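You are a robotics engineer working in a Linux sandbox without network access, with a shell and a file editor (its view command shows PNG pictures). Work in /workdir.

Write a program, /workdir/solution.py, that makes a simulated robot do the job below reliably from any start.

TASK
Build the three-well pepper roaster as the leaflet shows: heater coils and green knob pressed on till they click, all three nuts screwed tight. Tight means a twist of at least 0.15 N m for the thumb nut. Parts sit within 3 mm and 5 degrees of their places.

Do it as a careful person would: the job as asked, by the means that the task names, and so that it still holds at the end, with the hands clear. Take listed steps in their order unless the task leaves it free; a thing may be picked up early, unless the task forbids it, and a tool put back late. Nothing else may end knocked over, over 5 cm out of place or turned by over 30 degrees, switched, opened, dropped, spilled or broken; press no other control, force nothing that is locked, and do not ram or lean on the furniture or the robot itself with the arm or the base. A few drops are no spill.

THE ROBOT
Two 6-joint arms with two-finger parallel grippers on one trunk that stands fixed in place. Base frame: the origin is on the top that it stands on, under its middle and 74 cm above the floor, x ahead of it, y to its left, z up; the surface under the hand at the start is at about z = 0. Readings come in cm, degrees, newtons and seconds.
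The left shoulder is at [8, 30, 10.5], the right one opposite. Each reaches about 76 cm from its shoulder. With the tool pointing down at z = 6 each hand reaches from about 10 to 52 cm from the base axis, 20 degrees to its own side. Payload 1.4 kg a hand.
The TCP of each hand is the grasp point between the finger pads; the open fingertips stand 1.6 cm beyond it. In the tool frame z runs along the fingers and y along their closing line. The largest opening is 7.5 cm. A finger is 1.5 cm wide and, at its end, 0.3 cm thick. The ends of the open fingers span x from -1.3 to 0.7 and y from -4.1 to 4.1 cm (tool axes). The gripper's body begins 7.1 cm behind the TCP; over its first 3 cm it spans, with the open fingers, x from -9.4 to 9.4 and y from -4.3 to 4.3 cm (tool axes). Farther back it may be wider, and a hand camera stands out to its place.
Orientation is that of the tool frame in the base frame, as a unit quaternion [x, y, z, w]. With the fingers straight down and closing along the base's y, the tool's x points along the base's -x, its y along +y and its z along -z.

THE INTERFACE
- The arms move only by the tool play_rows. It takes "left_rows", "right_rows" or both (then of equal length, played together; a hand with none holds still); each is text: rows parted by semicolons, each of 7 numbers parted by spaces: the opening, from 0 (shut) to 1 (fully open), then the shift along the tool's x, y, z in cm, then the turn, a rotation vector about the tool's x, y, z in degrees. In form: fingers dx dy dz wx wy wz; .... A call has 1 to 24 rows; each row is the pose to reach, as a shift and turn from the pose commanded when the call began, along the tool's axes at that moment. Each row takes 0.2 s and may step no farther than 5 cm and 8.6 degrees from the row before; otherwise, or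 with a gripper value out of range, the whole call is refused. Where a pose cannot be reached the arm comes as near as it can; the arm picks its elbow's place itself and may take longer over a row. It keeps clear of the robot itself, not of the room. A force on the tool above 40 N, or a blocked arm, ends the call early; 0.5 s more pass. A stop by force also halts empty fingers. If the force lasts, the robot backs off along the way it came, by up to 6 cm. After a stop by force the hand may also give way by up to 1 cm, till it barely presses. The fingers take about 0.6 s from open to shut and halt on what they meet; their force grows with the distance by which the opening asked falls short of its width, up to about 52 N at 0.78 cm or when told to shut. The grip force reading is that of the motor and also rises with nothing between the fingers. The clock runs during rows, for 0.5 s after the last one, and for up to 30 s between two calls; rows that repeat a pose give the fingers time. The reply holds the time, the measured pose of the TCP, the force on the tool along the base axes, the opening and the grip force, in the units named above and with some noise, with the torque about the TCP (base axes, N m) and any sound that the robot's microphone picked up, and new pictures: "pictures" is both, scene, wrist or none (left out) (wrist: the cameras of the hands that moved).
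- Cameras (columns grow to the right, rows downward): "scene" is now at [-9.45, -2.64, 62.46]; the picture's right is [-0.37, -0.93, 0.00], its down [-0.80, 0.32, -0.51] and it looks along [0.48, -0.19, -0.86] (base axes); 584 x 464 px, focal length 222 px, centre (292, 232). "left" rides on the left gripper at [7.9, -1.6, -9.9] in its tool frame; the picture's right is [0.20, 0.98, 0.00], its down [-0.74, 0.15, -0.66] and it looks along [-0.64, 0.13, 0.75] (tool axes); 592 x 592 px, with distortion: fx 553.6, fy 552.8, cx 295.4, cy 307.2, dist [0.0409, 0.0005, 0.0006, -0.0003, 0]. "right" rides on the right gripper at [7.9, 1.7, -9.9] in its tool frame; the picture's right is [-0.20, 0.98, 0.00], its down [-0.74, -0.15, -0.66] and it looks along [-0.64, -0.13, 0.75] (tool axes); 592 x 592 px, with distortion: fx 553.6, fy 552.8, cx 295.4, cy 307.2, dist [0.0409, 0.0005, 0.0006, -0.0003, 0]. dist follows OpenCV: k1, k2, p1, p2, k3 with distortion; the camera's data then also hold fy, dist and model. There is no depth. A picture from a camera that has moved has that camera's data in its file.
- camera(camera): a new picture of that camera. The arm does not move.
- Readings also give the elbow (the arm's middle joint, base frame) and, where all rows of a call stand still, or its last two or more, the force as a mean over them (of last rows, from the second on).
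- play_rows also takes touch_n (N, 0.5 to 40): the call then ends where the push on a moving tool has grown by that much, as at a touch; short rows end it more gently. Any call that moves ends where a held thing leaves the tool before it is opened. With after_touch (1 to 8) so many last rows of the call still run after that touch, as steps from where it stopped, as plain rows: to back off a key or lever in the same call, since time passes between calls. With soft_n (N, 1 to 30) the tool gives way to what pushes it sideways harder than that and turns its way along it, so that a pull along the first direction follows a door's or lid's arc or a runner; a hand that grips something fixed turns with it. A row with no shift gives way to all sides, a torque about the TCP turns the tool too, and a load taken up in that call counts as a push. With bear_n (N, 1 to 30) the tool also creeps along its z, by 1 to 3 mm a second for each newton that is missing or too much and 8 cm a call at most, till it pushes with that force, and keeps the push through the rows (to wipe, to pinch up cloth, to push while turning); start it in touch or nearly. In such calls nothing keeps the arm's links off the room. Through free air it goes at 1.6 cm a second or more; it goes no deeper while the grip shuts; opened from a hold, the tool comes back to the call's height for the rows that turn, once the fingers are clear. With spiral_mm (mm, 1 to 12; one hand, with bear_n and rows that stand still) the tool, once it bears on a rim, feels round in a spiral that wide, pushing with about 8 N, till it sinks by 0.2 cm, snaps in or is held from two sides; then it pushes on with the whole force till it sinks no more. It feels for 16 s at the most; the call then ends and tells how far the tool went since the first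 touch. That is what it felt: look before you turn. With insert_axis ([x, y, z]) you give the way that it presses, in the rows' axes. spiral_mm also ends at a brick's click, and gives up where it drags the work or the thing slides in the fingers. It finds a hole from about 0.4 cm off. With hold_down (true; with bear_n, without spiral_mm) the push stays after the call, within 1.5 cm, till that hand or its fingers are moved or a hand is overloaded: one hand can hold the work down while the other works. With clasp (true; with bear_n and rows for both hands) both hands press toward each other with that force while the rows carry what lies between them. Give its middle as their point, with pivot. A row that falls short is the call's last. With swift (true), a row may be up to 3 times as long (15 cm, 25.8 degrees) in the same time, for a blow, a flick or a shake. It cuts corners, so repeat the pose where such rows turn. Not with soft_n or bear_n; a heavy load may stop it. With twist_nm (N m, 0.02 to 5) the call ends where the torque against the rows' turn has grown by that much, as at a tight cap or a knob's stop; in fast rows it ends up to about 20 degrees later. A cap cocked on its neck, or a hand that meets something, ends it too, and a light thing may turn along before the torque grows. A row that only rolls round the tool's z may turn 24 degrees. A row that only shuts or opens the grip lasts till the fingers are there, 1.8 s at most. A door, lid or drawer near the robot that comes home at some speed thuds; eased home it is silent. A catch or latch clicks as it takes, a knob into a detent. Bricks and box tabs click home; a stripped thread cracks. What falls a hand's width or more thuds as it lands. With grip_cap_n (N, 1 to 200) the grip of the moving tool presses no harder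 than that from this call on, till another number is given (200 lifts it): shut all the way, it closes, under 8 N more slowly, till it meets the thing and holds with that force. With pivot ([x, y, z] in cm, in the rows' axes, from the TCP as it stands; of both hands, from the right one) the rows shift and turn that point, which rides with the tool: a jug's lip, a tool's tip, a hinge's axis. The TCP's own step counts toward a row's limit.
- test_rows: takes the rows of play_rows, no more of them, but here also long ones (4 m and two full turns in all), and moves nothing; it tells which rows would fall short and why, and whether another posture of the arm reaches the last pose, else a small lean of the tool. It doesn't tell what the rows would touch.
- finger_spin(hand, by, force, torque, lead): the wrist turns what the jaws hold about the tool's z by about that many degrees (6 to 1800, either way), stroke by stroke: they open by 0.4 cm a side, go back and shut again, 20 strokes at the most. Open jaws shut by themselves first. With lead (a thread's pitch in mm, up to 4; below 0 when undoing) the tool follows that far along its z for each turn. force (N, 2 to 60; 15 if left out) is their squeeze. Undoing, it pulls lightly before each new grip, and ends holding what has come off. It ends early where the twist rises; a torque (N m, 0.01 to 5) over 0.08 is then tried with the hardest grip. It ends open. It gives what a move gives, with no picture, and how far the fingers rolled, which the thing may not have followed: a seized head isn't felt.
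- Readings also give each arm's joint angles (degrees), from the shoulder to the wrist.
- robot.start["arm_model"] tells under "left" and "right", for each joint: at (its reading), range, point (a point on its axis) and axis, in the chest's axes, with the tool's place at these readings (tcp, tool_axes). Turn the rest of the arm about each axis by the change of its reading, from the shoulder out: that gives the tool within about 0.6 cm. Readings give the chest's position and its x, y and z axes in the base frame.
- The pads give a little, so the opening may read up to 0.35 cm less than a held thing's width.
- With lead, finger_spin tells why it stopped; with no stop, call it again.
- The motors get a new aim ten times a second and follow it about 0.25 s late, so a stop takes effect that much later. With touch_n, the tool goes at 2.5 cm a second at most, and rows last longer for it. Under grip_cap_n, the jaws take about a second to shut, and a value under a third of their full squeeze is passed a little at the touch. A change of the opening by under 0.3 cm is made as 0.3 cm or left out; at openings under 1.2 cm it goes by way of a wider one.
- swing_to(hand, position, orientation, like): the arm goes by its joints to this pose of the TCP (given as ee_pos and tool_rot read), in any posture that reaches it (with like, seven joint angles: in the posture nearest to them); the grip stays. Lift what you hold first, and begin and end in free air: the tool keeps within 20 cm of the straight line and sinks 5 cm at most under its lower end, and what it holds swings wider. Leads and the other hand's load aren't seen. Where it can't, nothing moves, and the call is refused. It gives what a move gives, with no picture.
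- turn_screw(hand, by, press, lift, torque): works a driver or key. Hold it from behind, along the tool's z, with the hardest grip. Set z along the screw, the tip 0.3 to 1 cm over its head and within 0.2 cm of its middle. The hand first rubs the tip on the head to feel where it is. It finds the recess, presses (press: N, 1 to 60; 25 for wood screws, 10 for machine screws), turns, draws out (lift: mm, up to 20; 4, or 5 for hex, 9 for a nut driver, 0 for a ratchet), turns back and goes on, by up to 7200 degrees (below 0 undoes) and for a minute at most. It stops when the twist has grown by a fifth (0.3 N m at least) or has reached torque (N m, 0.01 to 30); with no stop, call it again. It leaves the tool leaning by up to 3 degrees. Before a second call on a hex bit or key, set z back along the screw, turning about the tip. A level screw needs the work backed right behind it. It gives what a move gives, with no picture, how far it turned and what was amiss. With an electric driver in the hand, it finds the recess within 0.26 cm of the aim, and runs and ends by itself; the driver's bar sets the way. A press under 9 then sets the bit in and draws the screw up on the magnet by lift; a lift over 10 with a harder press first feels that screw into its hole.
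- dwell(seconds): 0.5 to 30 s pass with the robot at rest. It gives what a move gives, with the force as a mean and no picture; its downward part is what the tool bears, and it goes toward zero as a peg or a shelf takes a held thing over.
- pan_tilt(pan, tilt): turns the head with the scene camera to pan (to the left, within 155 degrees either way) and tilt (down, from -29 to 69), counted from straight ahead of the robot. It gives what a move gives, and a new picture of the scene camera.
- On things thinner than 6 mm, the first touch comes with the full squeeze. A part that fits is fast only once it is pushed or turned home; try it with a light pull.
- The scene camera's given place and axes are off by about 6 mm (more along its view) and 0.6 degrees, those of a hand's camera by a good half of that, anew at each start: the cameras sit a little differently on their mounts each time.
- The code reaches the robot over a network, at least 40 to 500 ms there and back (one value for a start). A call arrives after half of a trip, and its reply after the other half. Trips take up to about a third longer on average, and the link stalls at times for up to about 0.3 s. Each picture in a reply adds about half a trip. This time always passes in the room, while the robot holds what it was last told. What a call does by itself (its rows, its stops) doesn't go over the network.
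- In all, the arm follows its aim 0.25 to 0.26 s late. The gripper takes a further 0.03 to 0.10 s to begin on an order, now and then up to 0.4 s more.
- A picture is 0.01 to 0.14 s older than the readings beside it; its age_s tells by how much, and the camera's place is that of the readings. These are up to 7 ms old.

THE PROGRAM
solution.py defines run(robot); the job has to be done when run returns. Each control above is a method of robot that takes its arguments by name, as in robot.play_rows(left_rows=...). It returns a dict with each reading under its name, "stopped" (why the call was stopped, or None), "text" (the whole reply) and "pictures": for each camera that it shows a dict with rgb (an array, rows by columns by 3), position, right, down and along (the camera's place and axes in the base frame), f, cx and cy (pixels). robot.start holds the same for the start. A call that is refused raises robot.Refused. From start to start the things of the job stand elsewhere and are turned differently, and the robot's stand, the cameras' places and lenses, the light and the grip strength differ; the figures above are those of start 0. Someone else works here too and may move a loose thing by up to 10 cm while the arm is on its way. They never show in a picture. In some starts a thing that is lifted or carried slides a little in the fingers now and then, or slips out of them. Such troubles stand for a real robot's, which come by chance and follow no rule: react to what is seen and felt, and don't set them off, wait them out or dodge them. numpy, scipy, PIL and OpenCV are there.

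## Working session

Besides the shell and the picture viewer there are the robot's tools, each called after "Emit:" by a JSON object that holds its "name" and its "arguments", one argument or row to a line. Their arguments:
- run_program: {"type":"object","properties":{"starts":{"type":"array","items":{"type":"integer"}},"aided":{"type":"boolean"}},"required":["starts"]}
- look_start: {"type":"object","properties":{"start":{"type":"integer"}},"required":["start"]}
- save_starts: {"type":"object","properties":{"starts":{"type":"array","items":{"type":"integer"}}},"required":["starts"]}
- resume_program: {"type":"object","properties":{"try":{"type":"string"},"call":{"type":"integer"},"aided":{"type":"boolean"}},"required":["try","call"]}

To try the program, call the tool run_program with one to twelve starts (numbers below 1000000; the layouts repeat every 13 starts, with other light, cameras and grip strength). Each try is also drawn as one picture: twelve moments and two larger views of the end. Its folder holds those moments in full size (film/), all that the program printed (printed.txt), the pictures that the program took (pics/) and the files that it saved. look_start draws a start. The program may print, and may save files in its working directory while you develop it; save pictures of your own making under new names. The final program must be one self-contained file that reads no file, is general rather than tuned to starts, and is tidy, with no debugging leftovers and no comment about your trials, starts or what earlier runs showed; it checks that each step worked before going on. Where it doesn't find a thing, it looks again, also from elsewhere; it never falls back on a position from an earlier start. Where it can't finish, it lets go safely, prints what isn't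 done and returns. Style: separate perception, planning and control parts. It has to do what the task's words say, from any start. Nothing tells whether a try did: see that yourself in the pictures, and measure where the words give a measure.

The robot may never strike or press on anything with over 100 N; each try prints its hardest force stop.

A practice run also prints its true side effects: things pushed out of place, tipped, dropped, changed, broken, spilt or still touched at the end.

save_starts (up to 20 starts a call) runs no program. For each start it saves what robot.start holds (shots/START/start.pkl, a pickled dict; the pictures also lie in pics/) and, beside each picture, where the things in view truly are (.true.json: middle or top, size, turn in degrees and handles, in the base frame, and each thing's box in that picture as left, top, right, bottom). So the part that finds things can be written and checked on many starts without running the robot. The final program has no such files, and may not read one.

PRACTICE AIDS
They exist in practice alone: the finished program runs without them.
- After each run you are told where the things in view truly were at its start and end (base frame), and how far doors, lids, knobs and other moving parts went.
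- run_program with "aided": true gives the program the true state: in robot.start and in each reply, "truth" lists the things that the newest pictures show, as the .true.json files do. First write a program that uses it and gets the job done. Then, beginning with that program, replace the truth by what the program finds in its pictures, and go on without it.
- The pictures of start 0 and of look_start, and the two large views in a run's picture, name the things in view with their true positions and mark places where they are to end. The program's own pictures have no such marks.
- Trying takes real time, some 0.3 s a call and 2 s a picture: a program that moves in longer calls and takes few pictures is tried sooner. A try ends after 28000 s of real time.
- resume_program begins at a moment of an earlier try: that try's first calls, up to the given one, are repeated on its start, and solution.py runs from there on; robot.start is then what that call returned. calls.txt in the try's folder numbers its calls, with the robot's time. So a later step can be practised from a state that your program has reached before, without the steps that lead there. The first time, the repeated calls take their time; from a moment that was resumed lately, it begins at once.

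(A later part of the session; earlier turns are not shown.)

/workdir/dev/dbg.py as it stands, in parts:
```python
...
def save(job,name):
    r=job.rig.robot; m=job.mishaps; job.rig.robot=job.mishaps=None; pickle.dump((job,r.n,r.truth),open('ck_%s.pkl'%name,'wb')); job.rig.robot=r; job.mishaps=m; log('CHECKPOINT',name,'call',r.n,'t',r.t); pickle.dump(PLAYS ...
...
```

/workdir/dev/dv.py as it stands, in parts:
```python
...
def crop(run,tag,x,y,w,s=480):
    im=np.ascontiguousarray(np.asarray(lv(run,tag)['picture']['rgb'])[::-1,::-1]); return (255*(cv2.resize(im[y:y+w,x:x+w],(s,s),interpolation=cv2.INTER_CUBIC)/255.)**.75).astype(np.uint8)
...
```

Emit:
{"name": "run_program", "arguments": {
  "starts": [38,39,40,41,45,46,47,48,49,50,53,56],
  "aided": false
}}

```text
start 38: the program ran to its end; ended at 2043 s after 807 calls; force stops 0; side effects: none; picture: runs/038_start38/film.png
truly, at the start (base frame, cm): roaster base middle [28.4, -25.0, 7.8], turned -90.0 degrees; clay well middle [46.3, -17.1, 5.6], turned -115.0 degrees; clay well middle [45.0, -2.5, 5.6], turned -71.0 degrees; clay well middle [38.4, 14.3, 5.6], turned -68.0 degrees; roaster shell middle [41.4, -48.1, 5.6], turned -61.0 degrees; roaster top plate middle [16.7, -61.7, 1.4], turned -76.0 degrees; well lid middle [9.5, -16.8, 1.6], turned -95.0 degrees; well lid middle [18.8, -2.0, 1.6], turned -111.0 degrees; well lid middle [8.7, 10.8, 1.6], turned -123.0 degrees; heater coil middle [32.7, -6.9, 3.7], turned -91.0 degrees; heater coil middle [30.2, 3.2, 3.7], turned -90.0 degrees; heater coil middle [29.2, 14.4, 3.7], turned -90.0 degrees; thumb nut middle [21.9, -37.1, 0.7], turned -118.0 degrees; green knob middle [16.6, -13.7, 0.9], turned -70.0 degrees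; leaflet middle [65.9, -27.4, 13.3], turned -90.0 degrees
truly, at the end (base frame, cm): roaster base middle [28.4, -25.0, 7.8], turned -90.0 degrees; clay well middle [28.3, -21.1, 8.8], turned -52.0 degrees; roaster shell middle [30.5, -25.0, 8.0], turned -8.0 degrees; roaster top plate middle [30.5, -25.0, 15.0], turned 30.0 degrees; well lid middle [28.2, -21.1, 15.3], turned -118.0 degrees; well lid middle [28.3, -29.0, 15.3], turned -178.0 degrees; well lid middle [35.1, -24.9, 15.3], turned 147.0 degrees; heater coil middle [35.1, -25.0, 6.9], turned 167.0 degrees; thumb nut middle [34.1, -31.1, 14.7], turned -102.0 degrees; thumb nut middle [23.5, -25.1, 14.7], turned -79.0 degrees; thumb nut middle [34.0, -18.9, 14.7], turned -2.0 degrees; green knob middle [19.0, -25.1, 3.1], turned -16.0 degrees
The roaster is built. Clicks heard: 4. Nuts tightened with: 0.48 N m, 0.31 N m, 0.29 N m.

start 39: the program ran to its end; ended at 2090 s after 797 calls; force stops 0; side effects: none; picture: runs/038_start39/film.png
truly, at the start (base frame, cm): roaster base middle [28.4, -25.0, 7.8], turned -90.0 degrees; clay well middle [48.3, -16.6, 5.6], turned -75.0 degrees; clay well middle [38.5, -0.8, 5.6], turned -93.0 degrees; clay well middle [38.9, 10.8, 5.6], turned -110.0 degrees; roaster shell middle [43.9, -48.7, 5.6], turned -88.0 degrees; roaster top plate middle [26.6, -68.1, 1.4], turned -58.0 degrees; well lid middle [10.6, -9.7, 1.6], turned -56.0 degrees; well lid middle [9.8, 1.8, 1.6], turned -70.0 degrees; well lid middle [14.1, 15.3, 1.6], turned -100.0 degrees; heater coil middle [33.7, -10.1, 3.7], turned -96.0 degrees; heater coil middle [28.5, 0.9, 3.7], turned -80.0 degrees; heater coil middle [28.8, 14.5, 3.7], turned -98.0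 degrees; thumb nut middle [19.7, -36.8, 0.7], turned -115.0 degrees; green knob middle [19.2, -14.0, 0.9], turned -111.0 degrees; leaflet middle [65.3, -15.7, 13.3], turned -92.0 degrees
truly, at the end (base frame, cm): roaster base middle [28.4, -25.0, 7.8], turned -90.0 degrees; clay well middle [28.3, -20.9, 8.8], turned -73.0 degrees; clay well middle [28.2, -29.0, 8.8], turned -158.0 degrees; roaster shell middle [30.6, -24.9, 8.0], turned -40.0 degrees; roaster top plate middle [30.6, -25.0, 15.0], turned 30.0 degrees; well lid middle [35.1, -25.0, 15.3], turned -118.0 degrees; well lid middle [28.3, -29.0, 15.3], turned -144.0 degrees; well lid middle [28.3, -21.0, 15.3], turned -82.0 degrees; heater coil middle [35.1, -25.0, 6.9], turned 124.0 degrees; thumb nut middle [34.0, -18.9, 14.7], turned -49.0 degrees; thumb nut middle [23.5, -25.0, 14.7], turned -79.0 degrees; thumb nut middle [34.0, -31.0, 14.7], turned -24.0 degrees; green knob middle [19.0, -25.0, 3.1], turned -50.0 degrees
The roaster is built. Clicks heard: 4. Nuts tightened with: 0.47 N m, 0.29 N m, 0.33 N m.

start 40: the program ran to its end; ended at 2269 s after 845 calls; force stops 0; side effects: none; picture: runs/038_start40/film.png
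truly, at the start (base frame, cm): roaster base middle [28.4, -15.0, 7.8], turned -90.0 degrees; clay well middle [42.5, 1.4, 5.6], turned -103.0 degrees; clay well middle [43.6, 11.3, 5.6], turned -101.0 degrees; clay well middle [38.6, 20.8, 5.6], turned -77.0 degrees; roaster shell middle [38.5, -40.3, 5.6], turned -109.0 degrees; roaster top plate middle [18.6, -54.0, 1.4], turned -68.0 degrees; well lid middle [14.7, 1.0, 1.6], turned -125.0 degrees; well lid middle [19.0, 11.0, 1.6], turned -99.0 degrees; well lid middle [10.8, 11.4, 1.6], turned -91.0 degrees; heater coil middle [28.4, 2.2, 3.7], turned -82.0 degrees; heater coil middle [31.4, 12.1, 3.7], turned -91.0 degrees; heater coil middle [29.2, 23.5, 3.7], turned -90.0 degrees; thumb nut middle [12.8, -16.1, 0.7], turned -78.0 degrees; thumb nut middle [13.9, -28.8, 0.7], turned -118.0 degrees; thumb nut middle [22.3, -33.5, 0.7], turned -109.0 degrees; green knob middle [13.5, -8.2, 0.9], turned -83.0 degrees
truly, at the end (base frame, cm): roaster base middle [28.4, -15.0, 7.8], turned -90.0 degrees; clay well middle [35.1, -15.0, 8.8], turned -127.0 degrees; clay well middle [28.3, -19.0, 8.8], turned -111.0 degrees; clay well middle [28.3, -11.0, 8.8], turned -122.0 degrees; roaster shell middle [30.5, -15.0, 8.0], turned -53.0 degrees; roaster top plate middle [30.5, -15.0, 15.0], turned 150.0 degrees; well lid middle [28.3, -11.0, 15.3], turned -158.0 degrees; well lid middle [35.1, -15.0, 15.3], turned -143.0 degrees; well lid middle [28.2, -19.0, 15.3], turned -161.0 degrees; thumb nut middle [23.5, -15.0, 14.7], turned -163.0 degrees; thumb nut middle [34.0, -8.9, 14.7], turned 176.0 degrees; thumb nut middle [34.0, -21.1, 14.7], turned -72.0 degrees; green knob middle [19.0, -15.0, 3.1], turned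 -17.0 degrees
Setback: the well is not where it was.
Setback: the fingers do not get round the lid.
The roaster is built. Clicks heard: 4. Nuts tightened with: 0.33 N m, 0.56 N m, 0.36 N m.

start 41: the program ran to its end; ended at 2391 s after 850 calls; force stops 0; side effects: none; picture: runs/038_start41/film.png
truly, at the start (base frame, cm): roaster base middle [26.4, -24.6, 7.8], turned -92.0 degrees; clay well middle [42.5, -7.6, 5.6], turned -90.0 degrees; clay well middle [43.0, 1.7, 5.6], turned -109.0 degrees; clay well middle [38.4, 14.3, 5.6], turned -90.0 degrees; roaster shell middle [40.0, -48.7, 5.6], turned -105.0 degrees; roaster top plate middle [23.2, -64.6, 1.4], turned -57.0 degrees; well lid middle [20.9, -8.5, 1.6], turned -109.0 degrees; well lid middle [12.4, 2.0, 1.6], turned -102.0 degrees; well lid middle [11.6, 12.0, 1.6], turned -75.0 degrees; heater coil middle [32.3, -7.1, 3.7], turned -94.0 degrees; heater coil middle [33.9, 2.6, 3.7], turned -92.0 degrees; heater coil middle [28.9, 12.5, 3.7], turned -89.0 degrees; green knob middle [17.1, -17.1, 0.9], turned -87.0 degrees; leaflet middle [65.0, -20.7, 13.3], turned -95.0 degrees
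truly, at the end (base frame, cm): roaster base middle [26.4, -24.6, 7.8], turned -92.0 degrees; clay well middle [26.1, -28.6, 8.8], turned -117.0 degrees; clay well middle [26.5, -20.6, 8.8], turned -117.0 degrees; roaster shell middle [28.6, -24.6, 8.0], turned -53.0 degrees; roaster top plate middle [28.6, -24.7, 15.0], turned 147.0 degrees; well lid middle [33.1, -24.9, 15.3], turned -155.0 degrees; well lid middle [26.2, -28.5, 15.3], turned -176.0 degrees; well lid middle [26.5, -20.6, 15.3], turned -135.0 degrees; heater coil middle [26.1, -28.6, 6.9], turned 19.0 degrees; thumb nut middle [32.3, -18.7, 14.7], turned 179.0 degrees; thumb nut middle [31.8, -30.9, 14.7], turned -58.0 degrees; thumb nut middle [21.5, -24.4, 14.7], turned -55.0 degrees; green knob middle [17.0, -24.2, 3.1], turned -65.0 degrees
The roaster is built. Clicks heard: 4. Nuts tightened with: 0.34 N m, 0.38 N m, 0.35 N m.

start 45: the program ran to its end; ended at 2081 s after 819 calls; force stops 0; side effects: none; picture: runs/038_start45/film.png
truly, at the start (base frame, cm): roaster base middle [28.4, -15.0, 7.8], turned -90.0 degrees; clay well middle [44.9, -8.7, 5.6], turned -100.0 degrees; clay well middle [45.9, 9.3, 5.6], turned -124.0 degrees; clay well middle [42.7, 20.1, 5.6], turned -107.0 degrees; roaster shell middle [40.6, -38.1, 5.6], turned -89.0 degrees; roaster top plate middle [21.3, -54.7, 1.4], turned -63.0 degrees; well lid middle [26.7, -0.2, 1.6], turned -97.0 degrees; well lid middle [15.1, 1.8, 1.6], turned -95.0 degrees; well lid middle [11.2, 11.7, 1.6], turned -104.0 degrees; heater coil middle [36.3, 1.0, 3.7], turned -89.0 degrees; heater coil middle [27.9, 11.0, 3.7], turned -92.0 degrees; heater coil middle [28.2, 26.4, 3.7], turned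 -98.0 degrees; thumb nut middle [12.6, -17.2, 0.7], turned -68.0 degrees; thumb nut middle [26.2, -35.2, 0.7], turned -125.0 degrees; green knob middle [15.0, -10.3, 0.9], turned -108.0 degrees; leaflet middle [62.2, -26.7, 13.3], turned -92.0 degrees
truly, at the end (base frame, cm): roaster base middle [28.4, -15.0, 7.8], turned -90.0 degrees; clay well middle [35.1, -15.1, 8.8], turned -118.0 degrees; clay well middle [28.2, -11.1, 8.8], turned -156.0 degrees; roaster shell middle [30.4, -15.1, 8.0], turned -30.0 degrees; roaster top plate middle [30.5, -15.0, 15.0], turned 150.0 degrees; well lid middle [28.1, -11.0, 15.3], turned -78.0 degrees; well lid middle [15.3, 1.8, 1.6], turned -98.0 degrees; well lid middle [28.1, -19.0, 15.3], turned -163.0 degrees; thumb nut middle [34.0, -21.1, 14.7], turned -87.0 degrees; thumb nut middle [34.0, -8.9, 14.7], turned -78.0 degrees; thumb nut middle [23.5, -15.0, 14.7], turned 27.0 degrees; green knob middle [15.0, -10.3, 0.9], turned -108.0 degrees
Setback: the right arm was stopped in row 5 (right hand): the held thing left the tool; the commanded pose is now the measured one.
Setback: no arm can take the lid.
Setback: no arm can take the lid.
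Setback: no arm can take the lid.
Setback: no arm can take the lid.
Setback: no arm can take the lid.
Setback: no arm can take the lid.
Setback: no arm can take the lid.
Setback: no arm can take the lid.
Setback: no arm can take the lid.
Setback: no arm can take the lid.
Stopped: the step with the lid cannot be finished.
Not fitted: 1 lid(s), 1 knob(s). Clicks heard: 3. Nuts tightened with: 0.27 N m, 0.45 N m, 0.35 N m.

start 46: the program ran to its end; ended at 2361 s after 885 calls; force stops 0; side effects: none; picture: runs/038_start46/film.png
truly, at the start (base frame, cm): roaster base middle [28.4, -25.0, 7.8], turned -90.0 degrees; clay well middle [40.2, -8.4, 5.6], turned -107.0 degrees; clay well middle [37.9, 2.2, 5.6], turned -95.0 degrees; clay well middle [39.5, 12.6, 5.6], turned -117.0 degrees; roaster shell middle [39.0, -50.4, 5.6], turned -97.0 degrees; roaster top plate middle [21.3, -61.7, 1.4], turned -86.0 degrees; well lid middle [16.2, -8.8, 1.6], turned -114.0 degrees; well lid middle [17.9, 2.2, 1.6], turned -101.0 degrees; well lid middle [9.8, 13.2, 1.6], turned -90.0 degrees; heater coil middle [28.3, -8.4, 3.7], turned -88.0 degrees; heater coil middle [28.6, 1.2, 3.7], turned -82.0 degrees; heater coil middle [29.8, 16.6, 3.7], turned -103.0 degrees; green knob middle [13.7, -21.5, 0.9], turned -108.0 degrees; leaflet middle [60.5, -16.0, 13.3], turned -101.0 degrees
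truly, at the end (base frame, cm): roaster base middle [28.4, -25.0, 7.8], turned -90.0 degrees; clay well middle [28.3, -28.9, 8.8], turned -130.0 degrees; clay well middle [28.2, -20.9, 8.8], turned -143.0 degrees; roaster shell middle [30.5, -24.9, 8.0], turned -40.0 degrees; roaster top plate middle [30.5, -25.0, 15.0], turned 30.0 degrees; well lid middle [28.2, -28.9, 15.3], turned -167.0 degrees; well lid middle [28.2, -21.0, 15.3], turned -153.0 degrees; well lid middle [35.1, -24.9, 15.3], turned 172.0 degrees; heater coil middle [28.2, -21.0, 6.9], turned -151.0 degrees; heater coil middle [35.1, -25.0, 6.9], turned -120.0 degrees; heater coil middle [28.2, -29.0, 6.9], turned -44.0 degrees; thumb nut middle [23.5, -25.0, 14.7], turned -32.0 degrees; thumb nut middle [34.0, -31.0, 14.7], turned 171.0 degrees; thumb nut middle [34.0, -18.9, 14.7], turned -3.0 degrees; green knob middle [19.0, -25.0, 3.1], turned -63.0 degrees
Setback: something beside the coil has been moved.
The roaster is built. Clicks heard: 4. Nuts tightened with: 0.32 N m, 0.45 N m, 0.34 N m.

start 47: the program ran to its end; ended at 2199 s after 834 calls; force stops 0; side effects: none; picture: runs/038_start47/film.png
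truly, at the start (base frame, cm): roaster base middle [32.6, 5.5, 7.8], turned -91.0 degrees; clay well middle [41.4, 21.9, 5.6], turned -86.0 degrees; clay well middle [37.9, 29.9, 5.6], turned -96.0 degrees; clay well middle [47.8, 34.8, 5.6], turned -101.0 degrees; roaster shell middle [34.1, -16.4, 5.6], turned -87.0 degrees; roaster top plate middle [22.1, -31.3, 1.4], turned -86.0 degrees; well lid middle [18.2, 23.4, 1.6], turned -72.0 degrees; well lid middle [16.4, 32.8, 1.6], turned -78.0 degrees; well lid middle [14.8, 42.6, 1.6], turned -76.0 degrees; heater coil middle [29.4, 20.6, 3.7], turned -92.0 degrees; heater coil middle [28.7, 30.7, 3.7], turned -105.0 degrees; heater coil middle [32.5, 43.6, 3.7], turned -60.0 degrees; thumb nut middle [17.6, -7.1, 0.7], turned -77.0 degrees; thumb nut middle [12.7, -8.1, 0.7], turned -80.0 degrees; thumb nut middle [7.5, -10.5, 0.7], turned -73.0 degrees; green knob middle [15.4, 3.6, 0.9], turned -110.0 degrees
truly, at the end (base frame, cm): roaster base middle [32.6, 5.5, 7.8], turned -91.0 degrees; clay well middle [32.6, 9.5, 8.8], turned -74.0 degrees; clay well middle [32.4, 1.5, 8.8], turned -147.0 degrees; roaster shell middle [34.7, 5.4, 8.0], turned -67.0 degrees; roaster top plate middle [34.7, 5.4, 15.0], turned 29.0 degrees; well lid middle [32.4, 1.5, 15.3], turned -124.0 degrees; well lid middle [32.5, 9.5, 15.3], turned -35.0 degrees; well lid middle [39.3, 5.4, 15.3], turned -119.0 degrees; thumb nut middle [38.3, 11.5, 14.7], turned -53.0 degrees; thumb nut middle [38.1, -0.6, 14.7], turned -120.0 degrees; thumb nut middle [27.7, 5.6, 14.7], turned -88.0 degrees; green knob middle [23.2, 5.7, 3.1], turned -141.0 degrees
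Setback: the coil is not where it was.
The roaster is built. Clicks heard: 4. Nuts tightened with: 0.48 N m, 0.30 N m, 0.29 N m.

start 48: the program ran to its end; ended at 2503 s after 901 calls; force stops 0; side effects: none; picture: runs/038_start48/film.png
truly, at the start (base frame, cm): roaster base middle [27.1, -24.7, 7.8], turned -90.0 degrees; clay well middle [42.7, -10.4, 5.6], turned -90.0 degrees; clay well middle [38.6, 2.0, 5.6], turned -71.0 degrees; clay well middle [40.7, 15.0, 5.6], turned -59.0 degrees; roaster shell middle [36.5, -49.0, 5.6], turned -98.0 degrees; roaster top plate middle [18.0, -65.8, 1.4], turned -103.0 degrees; well lid middle [7.6, -15.1, 1.6], turned -119.0 degrees; well lid middle [18.2, 2.1, 1.6], turned -118.0 degrees; well lid middle [20.4, 12.5, 1.6], turned -103.0 degrees; heater coil middle [33.5, -8.0, 3.7], turned -82.0 degrees; heater coil middle [28.8, 3.0, 3.7], turned -87.0 degrees; heater coil middle [30.6, 14.7, 3.7], turned -97.0 degrees; thumb nut middle [16.0, -46.5, 0.7], turned -113.0 degrees; green knob middle [18.3, -18.8, 0.9], turned -117.0 degrees; leaflet middle [59.9, -18.2, 13.3], turned -94.0 degrees
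truly, at the end (base frame, cm): roaster base middle [27.1, -24.7, 7.8], turned -90.0 degrees; clay well middle [26.9, -28.6, 8.8], turned -99.0 degrees; clay well middle [33.8, -24.6, 8.8], turned -94.0 degrees; clay well middle [27.0, -20.7, 8.8], turned -84.0 degrees; roaster shell middle [29.2, -24.7, 8.0], turned -39.0 degrees; roaster top plate middle [29.2, -24.7, 15.0], turned 30.0 degrees; well lid middle [33.7, -24.7, 15.3], turned -161.0 degrees; well lid middle [27.0, -20.6, 15.3], turned -164.0 degrees; well lid middle [26.8, -28.7, 15.3], turned -166.0 degrees; heater coil middle [26.9, -20.7, 6.9], turned -69.0 degrees; thumb nut middle [32.7, -18.7, 14.7], turned -150.0 degrees; thumb nut middle [32.7, -30.8, 14.7], turned 147.0 degrees; thumb nut middle [22.2, -24.7, 14.7], turned -31.0 degrees; green knob middle [17.7, -24.7, 3.1], turned -111.0 degrees
The roaster is built. Clicks heard: 4. Nuts tightened with: 0.39 N m, 0.35 N m, 0.32 N m.

start 49: the program ran to its end; ended at 2418 s after 843 calls; force stops 0; side effects: none; picture: runs/038_start49/film.png
truly, at the start (base frame, cm): roaster base middle [28.5, -14.0, 7.8], turned -90.0 degrees; clay well middle [47.5, -9.8, 5.6], turned -103.0 degrees; clay well middle [43.1, 8.2, 5.6], turned -93.0 degrees; clay well middle [45.9, 18.4, 5.6], turned -81.0 degrees; roaster shell middle [38.8, -37.6, 5.6], turned -82.0 degrees; roaster top plate middle [21.7, -54.4, 1.4], turned -61.0 degrees; well lid middle [9.5, -8.7, 1.6], turned -65.0 degrees; well lid middle [19.3, 3.0, 1.6], turned -64.0 degrees; well lid middle [15.4, 23.8, 1.6], turned -96.0 degrees; heater coil middle [29.7, 1.4, 3.7], turned -81.0 degrees; heater coil middle [33.1, 11.0, 3.7], turned -98.0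 degrees; heater coil middle [33.2, 24.1, 3.7], turned -109.0 degrees; thumb nut middle [24.7, -32.3, 0.7], turned -84.0 degrees; thumb nut middle [16.3, -28.9, 0.7], turned -72.0 degrees; thumb nut middle [22.9, -27.8, 0.7], turned -69.0 degrees; green knob middle [18.0, -6.0, 0.9], turned -98.0 degrees
truly, at the end (base frame, cm): roaster base middle [28.5, -14.1, 7.8], turned -90.0 degrees; clay well middle [35.3, -14.0, 8.8], turned -106.0 degrees; clay well middle [28.3, -10.1, 8.8], turned -122.0 degrees; roaster shell middle [30.7, -14.0, 8.0], turned -31.0 degrees; roaster top plate middle [30.7, -14.0, 15.0], turned 30.0 degrees; well lid middle [28.3, -10.1, 15.3], turned -97.0 degrees; well lid middle [28.4, -18.0, 15.3], turned -103.0 degrees; well lid middle [35.3, -14.0, 15.3], turned 158.0 degrees; heater coil middle [28.3, -18.0, 6.9], turned -121.0 degrees; heater coil middle [28.3, -10.1, 6.9], turned -161.0 degrees; heater coil middle [35.2, -14.0, 6.9], turned -164.0 degrees; thumb nut middle [34.1, -20.1, 14.7], turned -49.0 degrees; thumb nut middle [34.1, -8.0, 14.7], turned 124.0 degrees; thumb nut middle [23.6, -14.1, 14.7], turned -16.0 degrees; green knob middle [19.1, -14.1, 3.1], turned -37.0 degrees
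Setback: the right arm was stopped in row 1 (right hand): the held thing left the tool; the commanded pose is now the measured one.
The roaster is built. Clicks heard: 4. Nuts tightened with: 0.40 N m, 0.49 N m, 0.34 N m.

start 50: the program ran to its end; ended at 2331 s after 888 calls; force stops 0; side effects: none; picture: runs/038_start50/film.png
truly, at the start (base frame, cm): roaster base middle [30.3, 5.8, 7.8], turned -89.0 degrees; clay well middle [43.1, 21.6, 5.6], turned -78.0 degrees; clay well middle [41.8, 30.8, 5.6], turned -89.0 degrees; clay well middle [38.5, 39.0, 5.6], turned -99.0 degrees; roaster shell middle [38.2, -16.1, 5.6], turned -92.0 degrees; roaster top plate middle [35.5, -35.5, 1.4], turned -68.0 degrees; well lid middle [8.1, 13.1, 1.6], turned -70.0 degrees; well lid middle [20.5, 24.8, 1.6], turned -97.0 degrees; well lid middle [17.8, 43.8, 1.6], turned -112.0 degrees; heater coil middle [30.7, 20.7, 3.7], turned -91.0 degrees; heater coil middle [31.6, 29.8, 3.7], turned -98.0 degrees; thumb nut middle [25.4, -12.3, 0.7], turned -86.0 degrees; thumb nut middle [8.8, -2.3, 0.7], turned -68.0 degrees; thumb nut middle [23.0, -19.3, 0.7], turned -57.0 degrees; green knob middle [13.6, 4.3, 0.9], turned -101.0 degrees; leaflet middle [65.8, 12.4, 13.3], turned -91.0 degrees
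truly, at the end (base frame, cm): roaster base middle [30.3, 5.8, 7.8], turned -89.0 degrees; clay well middle [30.1, 9.7, 8.8], turned -105.0 degrees; clay well middle [30.3, 1.8, 8.8], turned -112.0 degrees; roaster shell middle [32.5, 5.8, 8.0], turned -72.0 degrees; roaster top plate middle [32.5, 5.8, 15.0], turned 32.0 degrees; well lid middle [37.1, 5.9, 15.3], turned -50.0 degrees; well lid middle [30.1, 9.7, 15.3], turned -146.0 degrees; well lid middle [30.3, 1.7, 15.3], turned 126.0 degrees; thumb nut middle [25.4, 5.7, 14.7], turned -88.0 degrees; thumb nut middle [36.1, -0.1, 14.7], turned 167.0 degrees; thumb nut middle [35.8, 12.0, 14.7], turned -28.0 degrees; green knob middle [20.9, 5.6, 3.1], turned -145.0 degrees
Setback: the coil is not where it was.
The roaster is built. Clicks heard: 4. Nuts tightened with: 0.32 N m, 0.30 N m, 0.27 N m.

start 53: the program ran to its end; ended at 2439 s after 894 calls; force stops 0; side effects: none; picture: runs/038_start53/film.png
truly, at the start (base frame, cm): roaster base middle [28.4, -15.0, 7.8], turned -90.0 degrees; clay well middle [42.5, 1.4, 5.6], turned -103.0 degrees; clay well middle [43.6, 11.3, 5.6], turned -101.0 degrees; clay well middle [38.6, 20.8, 5.6], turned -77.0 degrees; roaster shell middle [38.5, -40.3, 5.6], turned -109.0 degrees; roaster top plate middle [18.6, -54.0, 1.4], turned -68.0 degrees; well lid middle [14.7, 1.0, 1.6], turned -125.0 degrees; well lid middle [19.0, 11.0, 1.6], turned -99.0 degrees; well lid middle [10.8, 11.4, 1.6], turned -91.0 degrees; heater coil middle [28.4, 2.2, 3.7], turned -82.0 degrees; heater coil middle [31.4, 12.1, 3.7], turned -91.0 degrees; heater coil middle [29.2, 23.5, 3.7], turned -90.0 degrees; thumb nut middle [12.8, -16.1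, 0.7], turned -78.0 degrees; thumb nut middle [13.9, -28.8, 0.7], turned -118.0 degrees; thumb nut middle [22.3, -33.5, 0.7], turned -109.0 degrees; green knob middle [13.5, -8.2, 0.9], turned -83.0 degrees
truly, at the end (base frame, cm): roaster base middle [28.4, -15.0, 7.8], turned -90.0 degrees; roaster shell middle [30.5, -15.0, 8.0], turned -50.0 degrees; roaster top plate middle [30.5, -15.0, 15.0], turned 30.0 degrees; well lid middle [35.1, -15.0, 15.3], turned -170.0 degrees; well lid middle [28.1, -19.0, 15.3], turned -148.0 degrees; well lid middle [28.2, -11.0, 15.3], turned -131.0 degrees; thumb nut middle [23.5, -15.0, 14.7], turned -72.0 degrees; thumb nut middle [34.0, -8.9, 14.7], turned 60.0 degrees; thumb nut middle [34.0, -21.1, 14.7], turned -78.0 degrees; green knob middle [19.0, -15.0, 3.1], turned -13.0 degrees
Setback: the right arm was stopped in row 1 (right hand): the held thing left the tool; the commanded pose is now the measured one.
Setback: the right arm was stopped in row 5 (right hand): the held thing left the tool; the commanded pose is now the measured one.
Setback: the fingers do not get round the lid.
The roaster is built. Clicks heard: 4. Nuts tightened with: 0.57 N m, 0.36 N m, 0.47 N m.

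start 56: the program ran to its end; ended at 2593 s after 885 calls; force stops 0; side effects: none; picture: runs/038_start56/film.png
truly, at the start (base frame, cm): roaster base middle [30.0, 5.5, 7.8], turned -88.0 degrees; clay well middle [40.4, 22.2, 5.6], turned -85.0 degrees; clay well middle [37.2, 32.5, 5.9], turned -93.0 degrees; clay well middle [39.9, 43.9, 5.6], turned -70.0 degrees; roaster shell middle [40.6, -20.7, 5.6], turned -71.0 degrees; roaster top plate middle [27.5, -36.8, 1.4], turned -72.0 degrees; well lid middle [6.5, 12.6, 1.6], turned -66.0 degrees; well lid middle [20.4, 32.9, 1.6], turned -109.0 degrees; well lid middle [13.6, 41.5, 1.6], turned -91.0 degrees; heater coil middle [30.9, 21.1, 3.7], turned -97.0 degrees; heater coil middle [29.4, 30.8, 3.7], turned -92.0 degrees; heater coil middle [29.6, 44.4, 3.7], turned -91.0 degrees; thumb nut middle [13.5, 3.3, 0.7], turned -85.0 degrees; thumb nut middle [14.2, -3.5, 0.7], turned -116.0 degrees; thumb nut middle [12.1, -16.0, 0.7], turned -117.0 degrees; green knob middle [14.7, 14.5, 0.9], turned -103.0 degrees
truly, at the end (base frame, cm): roaster base middle [30.0, 5.5, 7.8], turned -88.0 degrees; clay well middle [30.1, 1.4, 8.8], turned -123.0 degrees; clay well middle [29.7, 9.4, 8.8], turned -146.0 degrees; roaster shell middle [32.2, 5.5, 8.0], turned -28.0 degrees; roaster top plate middle [32.2, 5.5, 15.0], turned 33.0 degrees; well lid middle [36.8, 5.8, 15.3], turned -41.0 degrees; well lid middle [30.1, 1.5, 15.3], turned 151.0 degrees; well lid middle [29.7, 9.4, 15.3], turned -138.0 degrees; thumb nut middle [35.4, 11.8, 14.7], turned -59.0 degrees; thumb nut middle [25.1, 5.3, 14.7], turned -107.0 degrees; thumb nut middle [35.9, -0.4, 14.7], turned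 -127.0 degrees; green knob middle [20.6, 5.1, 3.1], turned -124.0 degrees
The roaster is built. Clicks heard: 4. Nuts tightened with: 0.45 N m, 0.44 N m, 0.35 N m.
```

View /workdir/runs/038_start45/film.png

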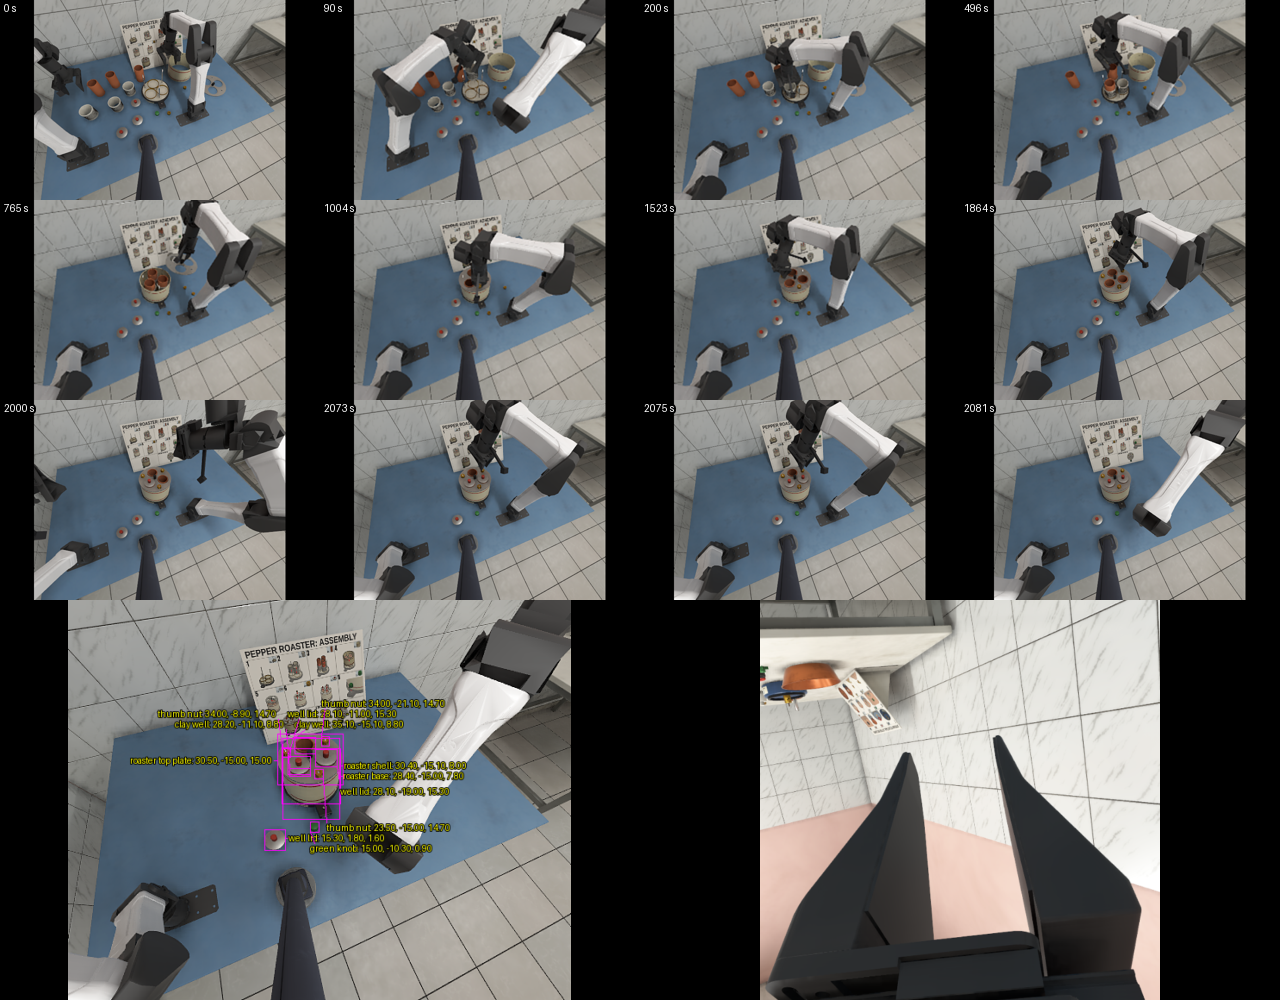

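```bash
cd /workdir/runs/038_start45; ls | head; ls pics | wc -l; ls pics | tail -50 | tr '\n' ' '; echo; grep -n -i "left the tool" calls.txt | cut -c1-250; tail -75 calls.txt | cut -c1-200
```

```text
calls.txt
film
film.png
pics
printed.txt
solution.py
350
820_right.json 820_right.png 824_right.json 824_right.png 826_right.json 826_right.png 831_scene.json 831_scene.png 835_left.json 835_left.png 837_scene.json 837_scene.png 840_scene.json 840_scene.png 845_right.json 845_right.png 848_right.json 848_right.png 850_right.json 850_right.png 854_right.json 854_right.png 856_right.json 856_right.png 859_right.json 859_right.png 861_right.json 861_right.png 865_right.json 865_right.png 866_scene.json 866_scene.png 868_scene.json 868_scene.png 869_scene.json 869_scene.png 870_scene.json 870_scene.png 871_scene.json 871_scene.png 872_scene.json 872_scene.png 873_scene.json 873_scene.png 874_scene.json 874_scene.png 875_scene.json 875_scene.png 876_scene.json 876_scene.png 
745 1899.3 s play_rows
746 1900.1 s play_rows
747 1903.8 s play_rows
748 1904.6 s play_rows
749 1910.1 s play_rows
750 1914.5 s play_rows
751 1915.3 s play_rows
752 1920.0 s play_rows
753 1924.4 s play_rows
754 1928.7 s play_rows
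755 1929.5 s play_rows
756 1933.5 s play_rows
757 1934.5 s play_rows
758 1936.2 s play_rows
759 1937.0 s play_rows
760 1937.5 s camera
761 1944.7 s play_rows
762 1945.5 s play_rows
763 1951.0 s play_rows
764 1951.8 s play_rows
765 1956.2 s play_rows
766 1957.0 s play_rows
767 1962.3 s play_rows
768 1963.1 s play_rows
769 1964.5 s play_rows
770 1966.3 s play_rows
771 1967.5 s play_rows
772 1971.2 s play_rows
773 1971.3 s camera
774 1978.2 s play_rows
775 1979.2 s play_rows
776 1984.1 s play_rows
777 1984.9 s play_rows
778 1991.4 s play_rows
779 1991.5 s camera
780 1996.1 s play_rows
781 1999.8 s play_rows
782 1999.8 s camera
783 2004.1 s play_rows
784 2007.9 s play_rows
785 2014.9 s play_rows
786 2016.5 s play_rows
787 2017.2 s play_rows
788 2022.6 s play_rows
789 2027.0 s play_rows
790 2027.8 s play_rows
791 2033.1 s play_rows
792 2033.9 s play_rows
793 2035.2 s play_rows
794 2036.8 s play_rows
795 2037.8 s play_rows
796 2038.5 s play_rows
797 2043.7 s play_rows
798 2044.4 s play_rows
799 2050.1 s play_rows
800 2054.4 s play_rows
801 2055.2 s play_rows
802 2060.2 s play_rows
803 2061.0 s play_rows
804 2065.1 s play_rows
805 2066.1 s play_rows
806 2067.7 s play_rows
807 2068.5 s play_rows
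808 2069.1 s camera
809 2071.8 s play_rows
810 2071.8 s camera
811 2072.4 s camera
812 2073.0 s camera
813 2073.5 s camera
814 2074.0 s camera
815 2074.6 s camera
816 2075.1 s camera
817 2075.6 s camera
818 2076.2 s camera
819 2080.7 s play_rows
```

```bash
cd /workdir/runs/038_start45/pics; python - <<'E'
from PIL import Image, ImageDraw
import glob
names=sorted(glob.glob('*.png'), key=lambda n:int(n.split('_')[0]))
sel=[n for n in names if 815<=int(n.split('_')[0])<=868]
print(sel)
W=390
im=Image.new('RGB',(W*5,W*4))
for i,n in enumerate(sel[:20]):
    p=Image.open(n).convert('RGB')
    if 'scene' in n:
        p=p.crop((130,90,400,360))
    else: p=p.rotate(180)
    p=p.resize((W,W))
    ImageDraw.Draw(p).text((4,4),n,fill=(255,255,0))
    im.paste(p,(W*(i%5),W*(i//5)))
im.save('/tmp/m1.png')
E
cat /workdir/dev/dbg.py | head -120; cat /workdir/dev/x5.py
```

```text
['817_right.png', '818_scene.png', '820_right.png', '824_right.png', '826_right.png', '831_scene.png', '835_left.png', '837_scene.png', '840_scene.png', '845_right.png', '848_right.png', '850_right.png', '854_right.png', '856_right.png', '859_right.png', '861_right.png', '865_right.png', '866_scene.png', '868_scene.png']
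import pickle,time,json,os,sys,traceback,types
np.set_printoptions(precision=2,suppress=True,linewidth=220)
KIND={'roaster base':'base','clay well':'well','heater coil':'coil','roaster shell':'shell','roaster top plate':'plate','well lid':'lid','thumb nut':'nut','green knob':'knob'}
def truth_frame(t):
    T=pose([*t['centre'][:2],t['foot_top_z'][0]],about_z(t['yaw']+90))
    return T@pose([2.1,0,0]) if t['name']=='roaster base' else T
LOG=open('log.txt','w')
def log(*a): print(*a,file=LOG,flush=True)
def say(*a): print(*a); log(*a)
class Spy:
    def __init__(s,robot,n=0): s.r=robot; s.n=n; s.start=robot.start; s.Refused=robot.Refused; s.last=robot.start; s.truth=robot.start.get('truth'); s.t=robot.start['time_s']
    def __getattr__(s,k):
        if k.startswith('__'): raise AttributeError(k)
        f=getattr(s.r,k)
        def g(**kw):
            r=f(**kw); s.n+=1; s.last=r; s.t=r.get('time_s',s.t)
            if r.get('pictures') and r.get('truth'): s.truth=r['truth']
            ex=[l for l in r['text'].split('\n') if 'out of reach' in l or not l.startswith(('left','right','chest','head','time','truth','picture','stops so far'))]
            if ex and k!='camera': (say if 'thud' in str(ex) or 'leant' in str(ex) or 'pop' in str(ex) else log)('  [%d t=%.0f] %s'%(s.n,s.t,' | '.join(ex)[:300 if 'thud' not in str(ex) else 30]))
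            return r
        return g
JOB=[None]
def wrap(cls,name,after=None,before=None):
    old=getattr(cls,name)
    def f(self,*a,**k):
        b=before(self,*a,**k) if before else None
        r=old(self,*a,**k)
        if after: after(self,r,b,*a,**k)
        return r
    setattr(cls,name,f)
def N(): return JOB[0].rig.robot.n
def _view(self,v,b,name,reply=None):
    r=self.robot; v.tag='%03d_%s'%(r.n,name)
    p={k:x for k,x in (reply or r.last)['pictures'][name].items()}; p['rgb']=cv2.imencode('.png',np.asarray(p['rgb']))[1]
    cov=self.world.belief.cov; pickle.dump(dict(name=name,world=self.world,truth=r.truth,picture=p),open('v%s.pkl'%v.tag,'wb'))
wrap(Rig,'view',_view)
wrap(World,'find',lambda s,f,b,v,p,*a,**k: log('     %s %s %.2f/%d%s'%(getattr(v,'tag',''),p.kind,f.share,f.count,'' if f.good else '!'),f.twist))
wrap(Arm,'ease',lambda s,g,b,tool,*a,**k: log('    [%d] ease %s'%(N(),s.side),'miss %.2f'%s.miss(tool),s.hand.true_joints-g,'F',s.force))
wrap(Arm,'push',lambda s,g,b,tool,pt,fs,*a,**k: log('    [%d] push %.0f'%(N(),fs[-1]),s.force,(s.hand.frame-tool)[:3,3],s.sounds))
PLAYS=[]
wrap(Fitter,'feel_thread',lambda s,r,b,arm,goal: log('   [%d] thread at %.2f'%(N(),s.height(arm.load,goal))))
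wrap(Arm,'read',lambda s,r,b,reply: setattr(s,'force',np.array(reply[s.side+'_contact_force'])))
wrap(Arm,'sweep',lambda s,g,b,tools,gap,*a,**k: gap or log('    [%d] sweep twist %.2f gap %.2f'%(N(),s.twist,s.hand.gap)))
wrap(Arm,'play',lambda s,r,b,aims,*a,**k: PLAYS.append((N(),s.side,s.load and s.load.kind,np.array(aims[-3:]),s.hand.joints,s.force,s.twist,s.hand.gap,r[s.side+'_grasp_force'])))
def _sink(s,ok,b,arm,goal,gate,bottom): log('   [%d] sink %s gate %.1f'%(N(),arm.load.kind,gate),ok,'from',b[0][:3],'to',rel(JOB[0],arm.load,goal),b[1])
wrap(Fitter,'sink',_sink,lambda s,arm,goal,gate,bottom:(rel(JOB[0],arm.load,goal),true_rel(JOB[0],arm.load)))
wrap(Fitter,'pick',lambda s,r,b,arm,part,plan: log('  [%d] picked gap %.2f'%(N(),arm.hand.gap),motion_twist(part.relative@plan.hold,ORIGIN)),
   lambda s,arm,part,plan: log('[%d t=%.0f] pick'%(N(),s.rig.robot.t),part.kind,part.place[:2],plan.side,'pitch %.0f'%plan.pitch,'yaw %.0f roll %.0f'%(bearing(part.frame[:3,:3]@plan.hold[:3,1])-90,np.degrees(plan.hold[2,1])),'merit %.1f %.1f'%(plan.taking,plan.merit)))
wrap(Fitter,'fit',lambda s,r,p,arm: (log('  [%d] fitted'%N(),p.relative[:3,3]-p.seat,'lean %.1f'%lean(p.relative),true_rel(JOB[0],p)),save(JOB[0],p.kind+str(N()))),lambda s,arm: arm.load)
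wrap(Fitter,'screw',lambda s,r,b,p: save(JOB[0],'tight'+str(N())))
wrap(World,'lose',None,lambda s,p: log('  [%d] lose'%N(),p.kind,p.place))
wrap(Job,'recover',None,lambda s,t: (log('  [%d t=%.0f] recover'%(N(),s.rig.robot.t),[(a.hand.gap,a.hand.frame[:3,3].round(1).tolist()) for a in s.arms.values() if a.hand.frame[2,3]<27 or a.load]),log(t if isinstance(t,Trouble) else ''.join(traceback.format_exception(t))),save(s,'trouble%d'%N())))
wrap(Scout,'survey',lambda s,r,b: (audit(JOB[0]),save(JOB[0],'survey')))
wrap(Scout,'look_at',lambda s,r,b,t,*a,**k: log('  [%d] look_at'%N(),t,r is not None,[p.kind for p in s.world.missing()]))
wrap(World,'identify',lambda s,r,b,v,p: log('  [%d] identify'%N(),p.kind,p.known,p.body.middle,'tilt %.0f axis %.0f'%(lean(p.frame),bearing(p.frame[:3,2])),true_rel(JOB[0],p)))
wrap(Fitter,'put_down',lambda s,r,p,arm: (log('  [%d] put down'%N(),p.kind,p.body.middle,'tilt %.0f'%lean(p.frame)),save(JOB[0],'down%d'%N())),lambda s,arm: arm.load)
def audit(job):
    W=job.world; ts=things(job); o=''
    for t in ts:
        F=truth_frame(t); k=KIND[t['name']]
        if not any(p.known and p.kind==k and flat_distance(p.place,F[:3,3])<3 for p in W.parts): o+=' UNMATCHED %s %s'%(k,F[:2,3])
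    (say if o or W.missing() else log)('  survey t=%.0f missing'%job.rig.robot.t,[p.kind for p in W.missing()],o)
def rel(job,part,goal):
    D=inverse(job.world.base.frame@goal)@part.frame
    return np.r_[goal[:3,:3]@D[:3,3],goal[:3,:3]@turn_vector(D[:3,:3])]
def things(job):
    t=job.rig.robot.truth
    return [x for x in (t['things'] if isinstance(t,dict) else t or []) if x['name'] in KIND]
def true_rel(job,part):
    ts=things(job); c=[t for t in ts if KIND[t['name']]==part.kind]
    if not c: return ''
    t=min(c,key=lambda t:flat_distance(t['centre'],part.place)); return 'TRUE %s %s tilt %s yaw %s'%(t['centre'][:2],t['foot_top_z'],t['tilt'],t['yaw'])
def save(job,name):
    r=job.rig.robot; m=job.mishaps; job.rig.robot=job.mishaps=None; pickle.dump((job,r.n,r.truth),open('ck_%s.pkl'%name,'wb')); job.rig.robot=r; job.mishaps=m; log('CHECKPOINT',name,'call',r.n,'t',r.t); pickle.dump(PLAYS,open('plays.pkl','wb'))
def load(robot,path):
    import glob
    job,n,tr_=pickle.load(open(glob.glob('/workdir/runs/'+path)[0],'rb')); job.rig.robot=Spy(robot,n); job.rig.robot.truth=tr_; JOB[0]=job; upgrade(job); return job
def upgrade(job):
    job.mishaps=(Trouble,job.rig.robot.Refused); job.fitter.__dict__.setdefault('clicks',0); job.fitter.__dict__.setdefault('twists',[])
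    job.world.__dict__.setdefault('beside_leaflet',np.zeros(len(BACK_ROW),bool))
    for p in job.world.parts: p.__dict__.setdefault('suspect',False); p.__dict__.setdefault('awkward_places',[]); p.__dict__.setdefault('width',GRIPS[p.kind].width if p.kind in GRIPS else 0)
def fresh(robot):
    JOB[0]=Job(Spy(robot)); return JOB[0]
def fill(job):
    W=job.world; ts=things(job)
    for p in W.parts:
        if p.known and p.carrier is None and ts and not any(KIND[t['name']]==p.kind and flat_distance(p.place,truth_frame(t)[:3,3])<3 for t in ts): say('  not in truth',p.kind,p.place[:2])
    for t in ts:
        F=truth_frame(t); k=KIND[t['name']]; ps=[p for p in W.parts if p.kind==k]
        if k=='base' and W.base.known and abs(wrapped(bearing(W.base.frame[:3,0])-bearing(F[:3,0])))>20: W.base.known=False
        if not any(p.known and flat_distance(p.place,F[:3,3])<3 for p in ps):
            fr=[p for p in ps if not p.known]
            (log if fr else say)('  filled' if fr else '  WRONG',k,F[:2,3])
            if fr: fr[0].rest_at(F,0.5)
    W.take_bounds()
_m=types.ModuleType('solmod'); sys.modules['solmod']=_m
for _k,_v in list(globals().items()):
    if isinstance(_v,type) and _k in ('Belief','Mounted','Hand','Part','World','Arm','Rig','Job','Grip','Body','Solid','Plan','Stance','Scout','Fitter','Trouble','BaseMoved','WrongWayUp'): _v.__module__='solmod'; setattr(_m,_k,_v)

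def guarded(f):
    try: f()
    except (Trouble,JOB[0].rig.robot.Refused) as e: say('STOPPED',N(),e)
    except Exception: t=traceback.format_exc(); log(t); print('CRASH',N(),t[-350:]); save(JOB[0],'crash')
def conclude(job):
    guarded(job.wind_up); job.report(); job.rig.view('scene'); say('end call %d t=%.0f cpu=%.0f'%(N(),job.rig.robot.t,time.process_time())); save(job,'end')
def run(robot):
    job=fresh(robot); guarded(job.build); conclude(job)
```

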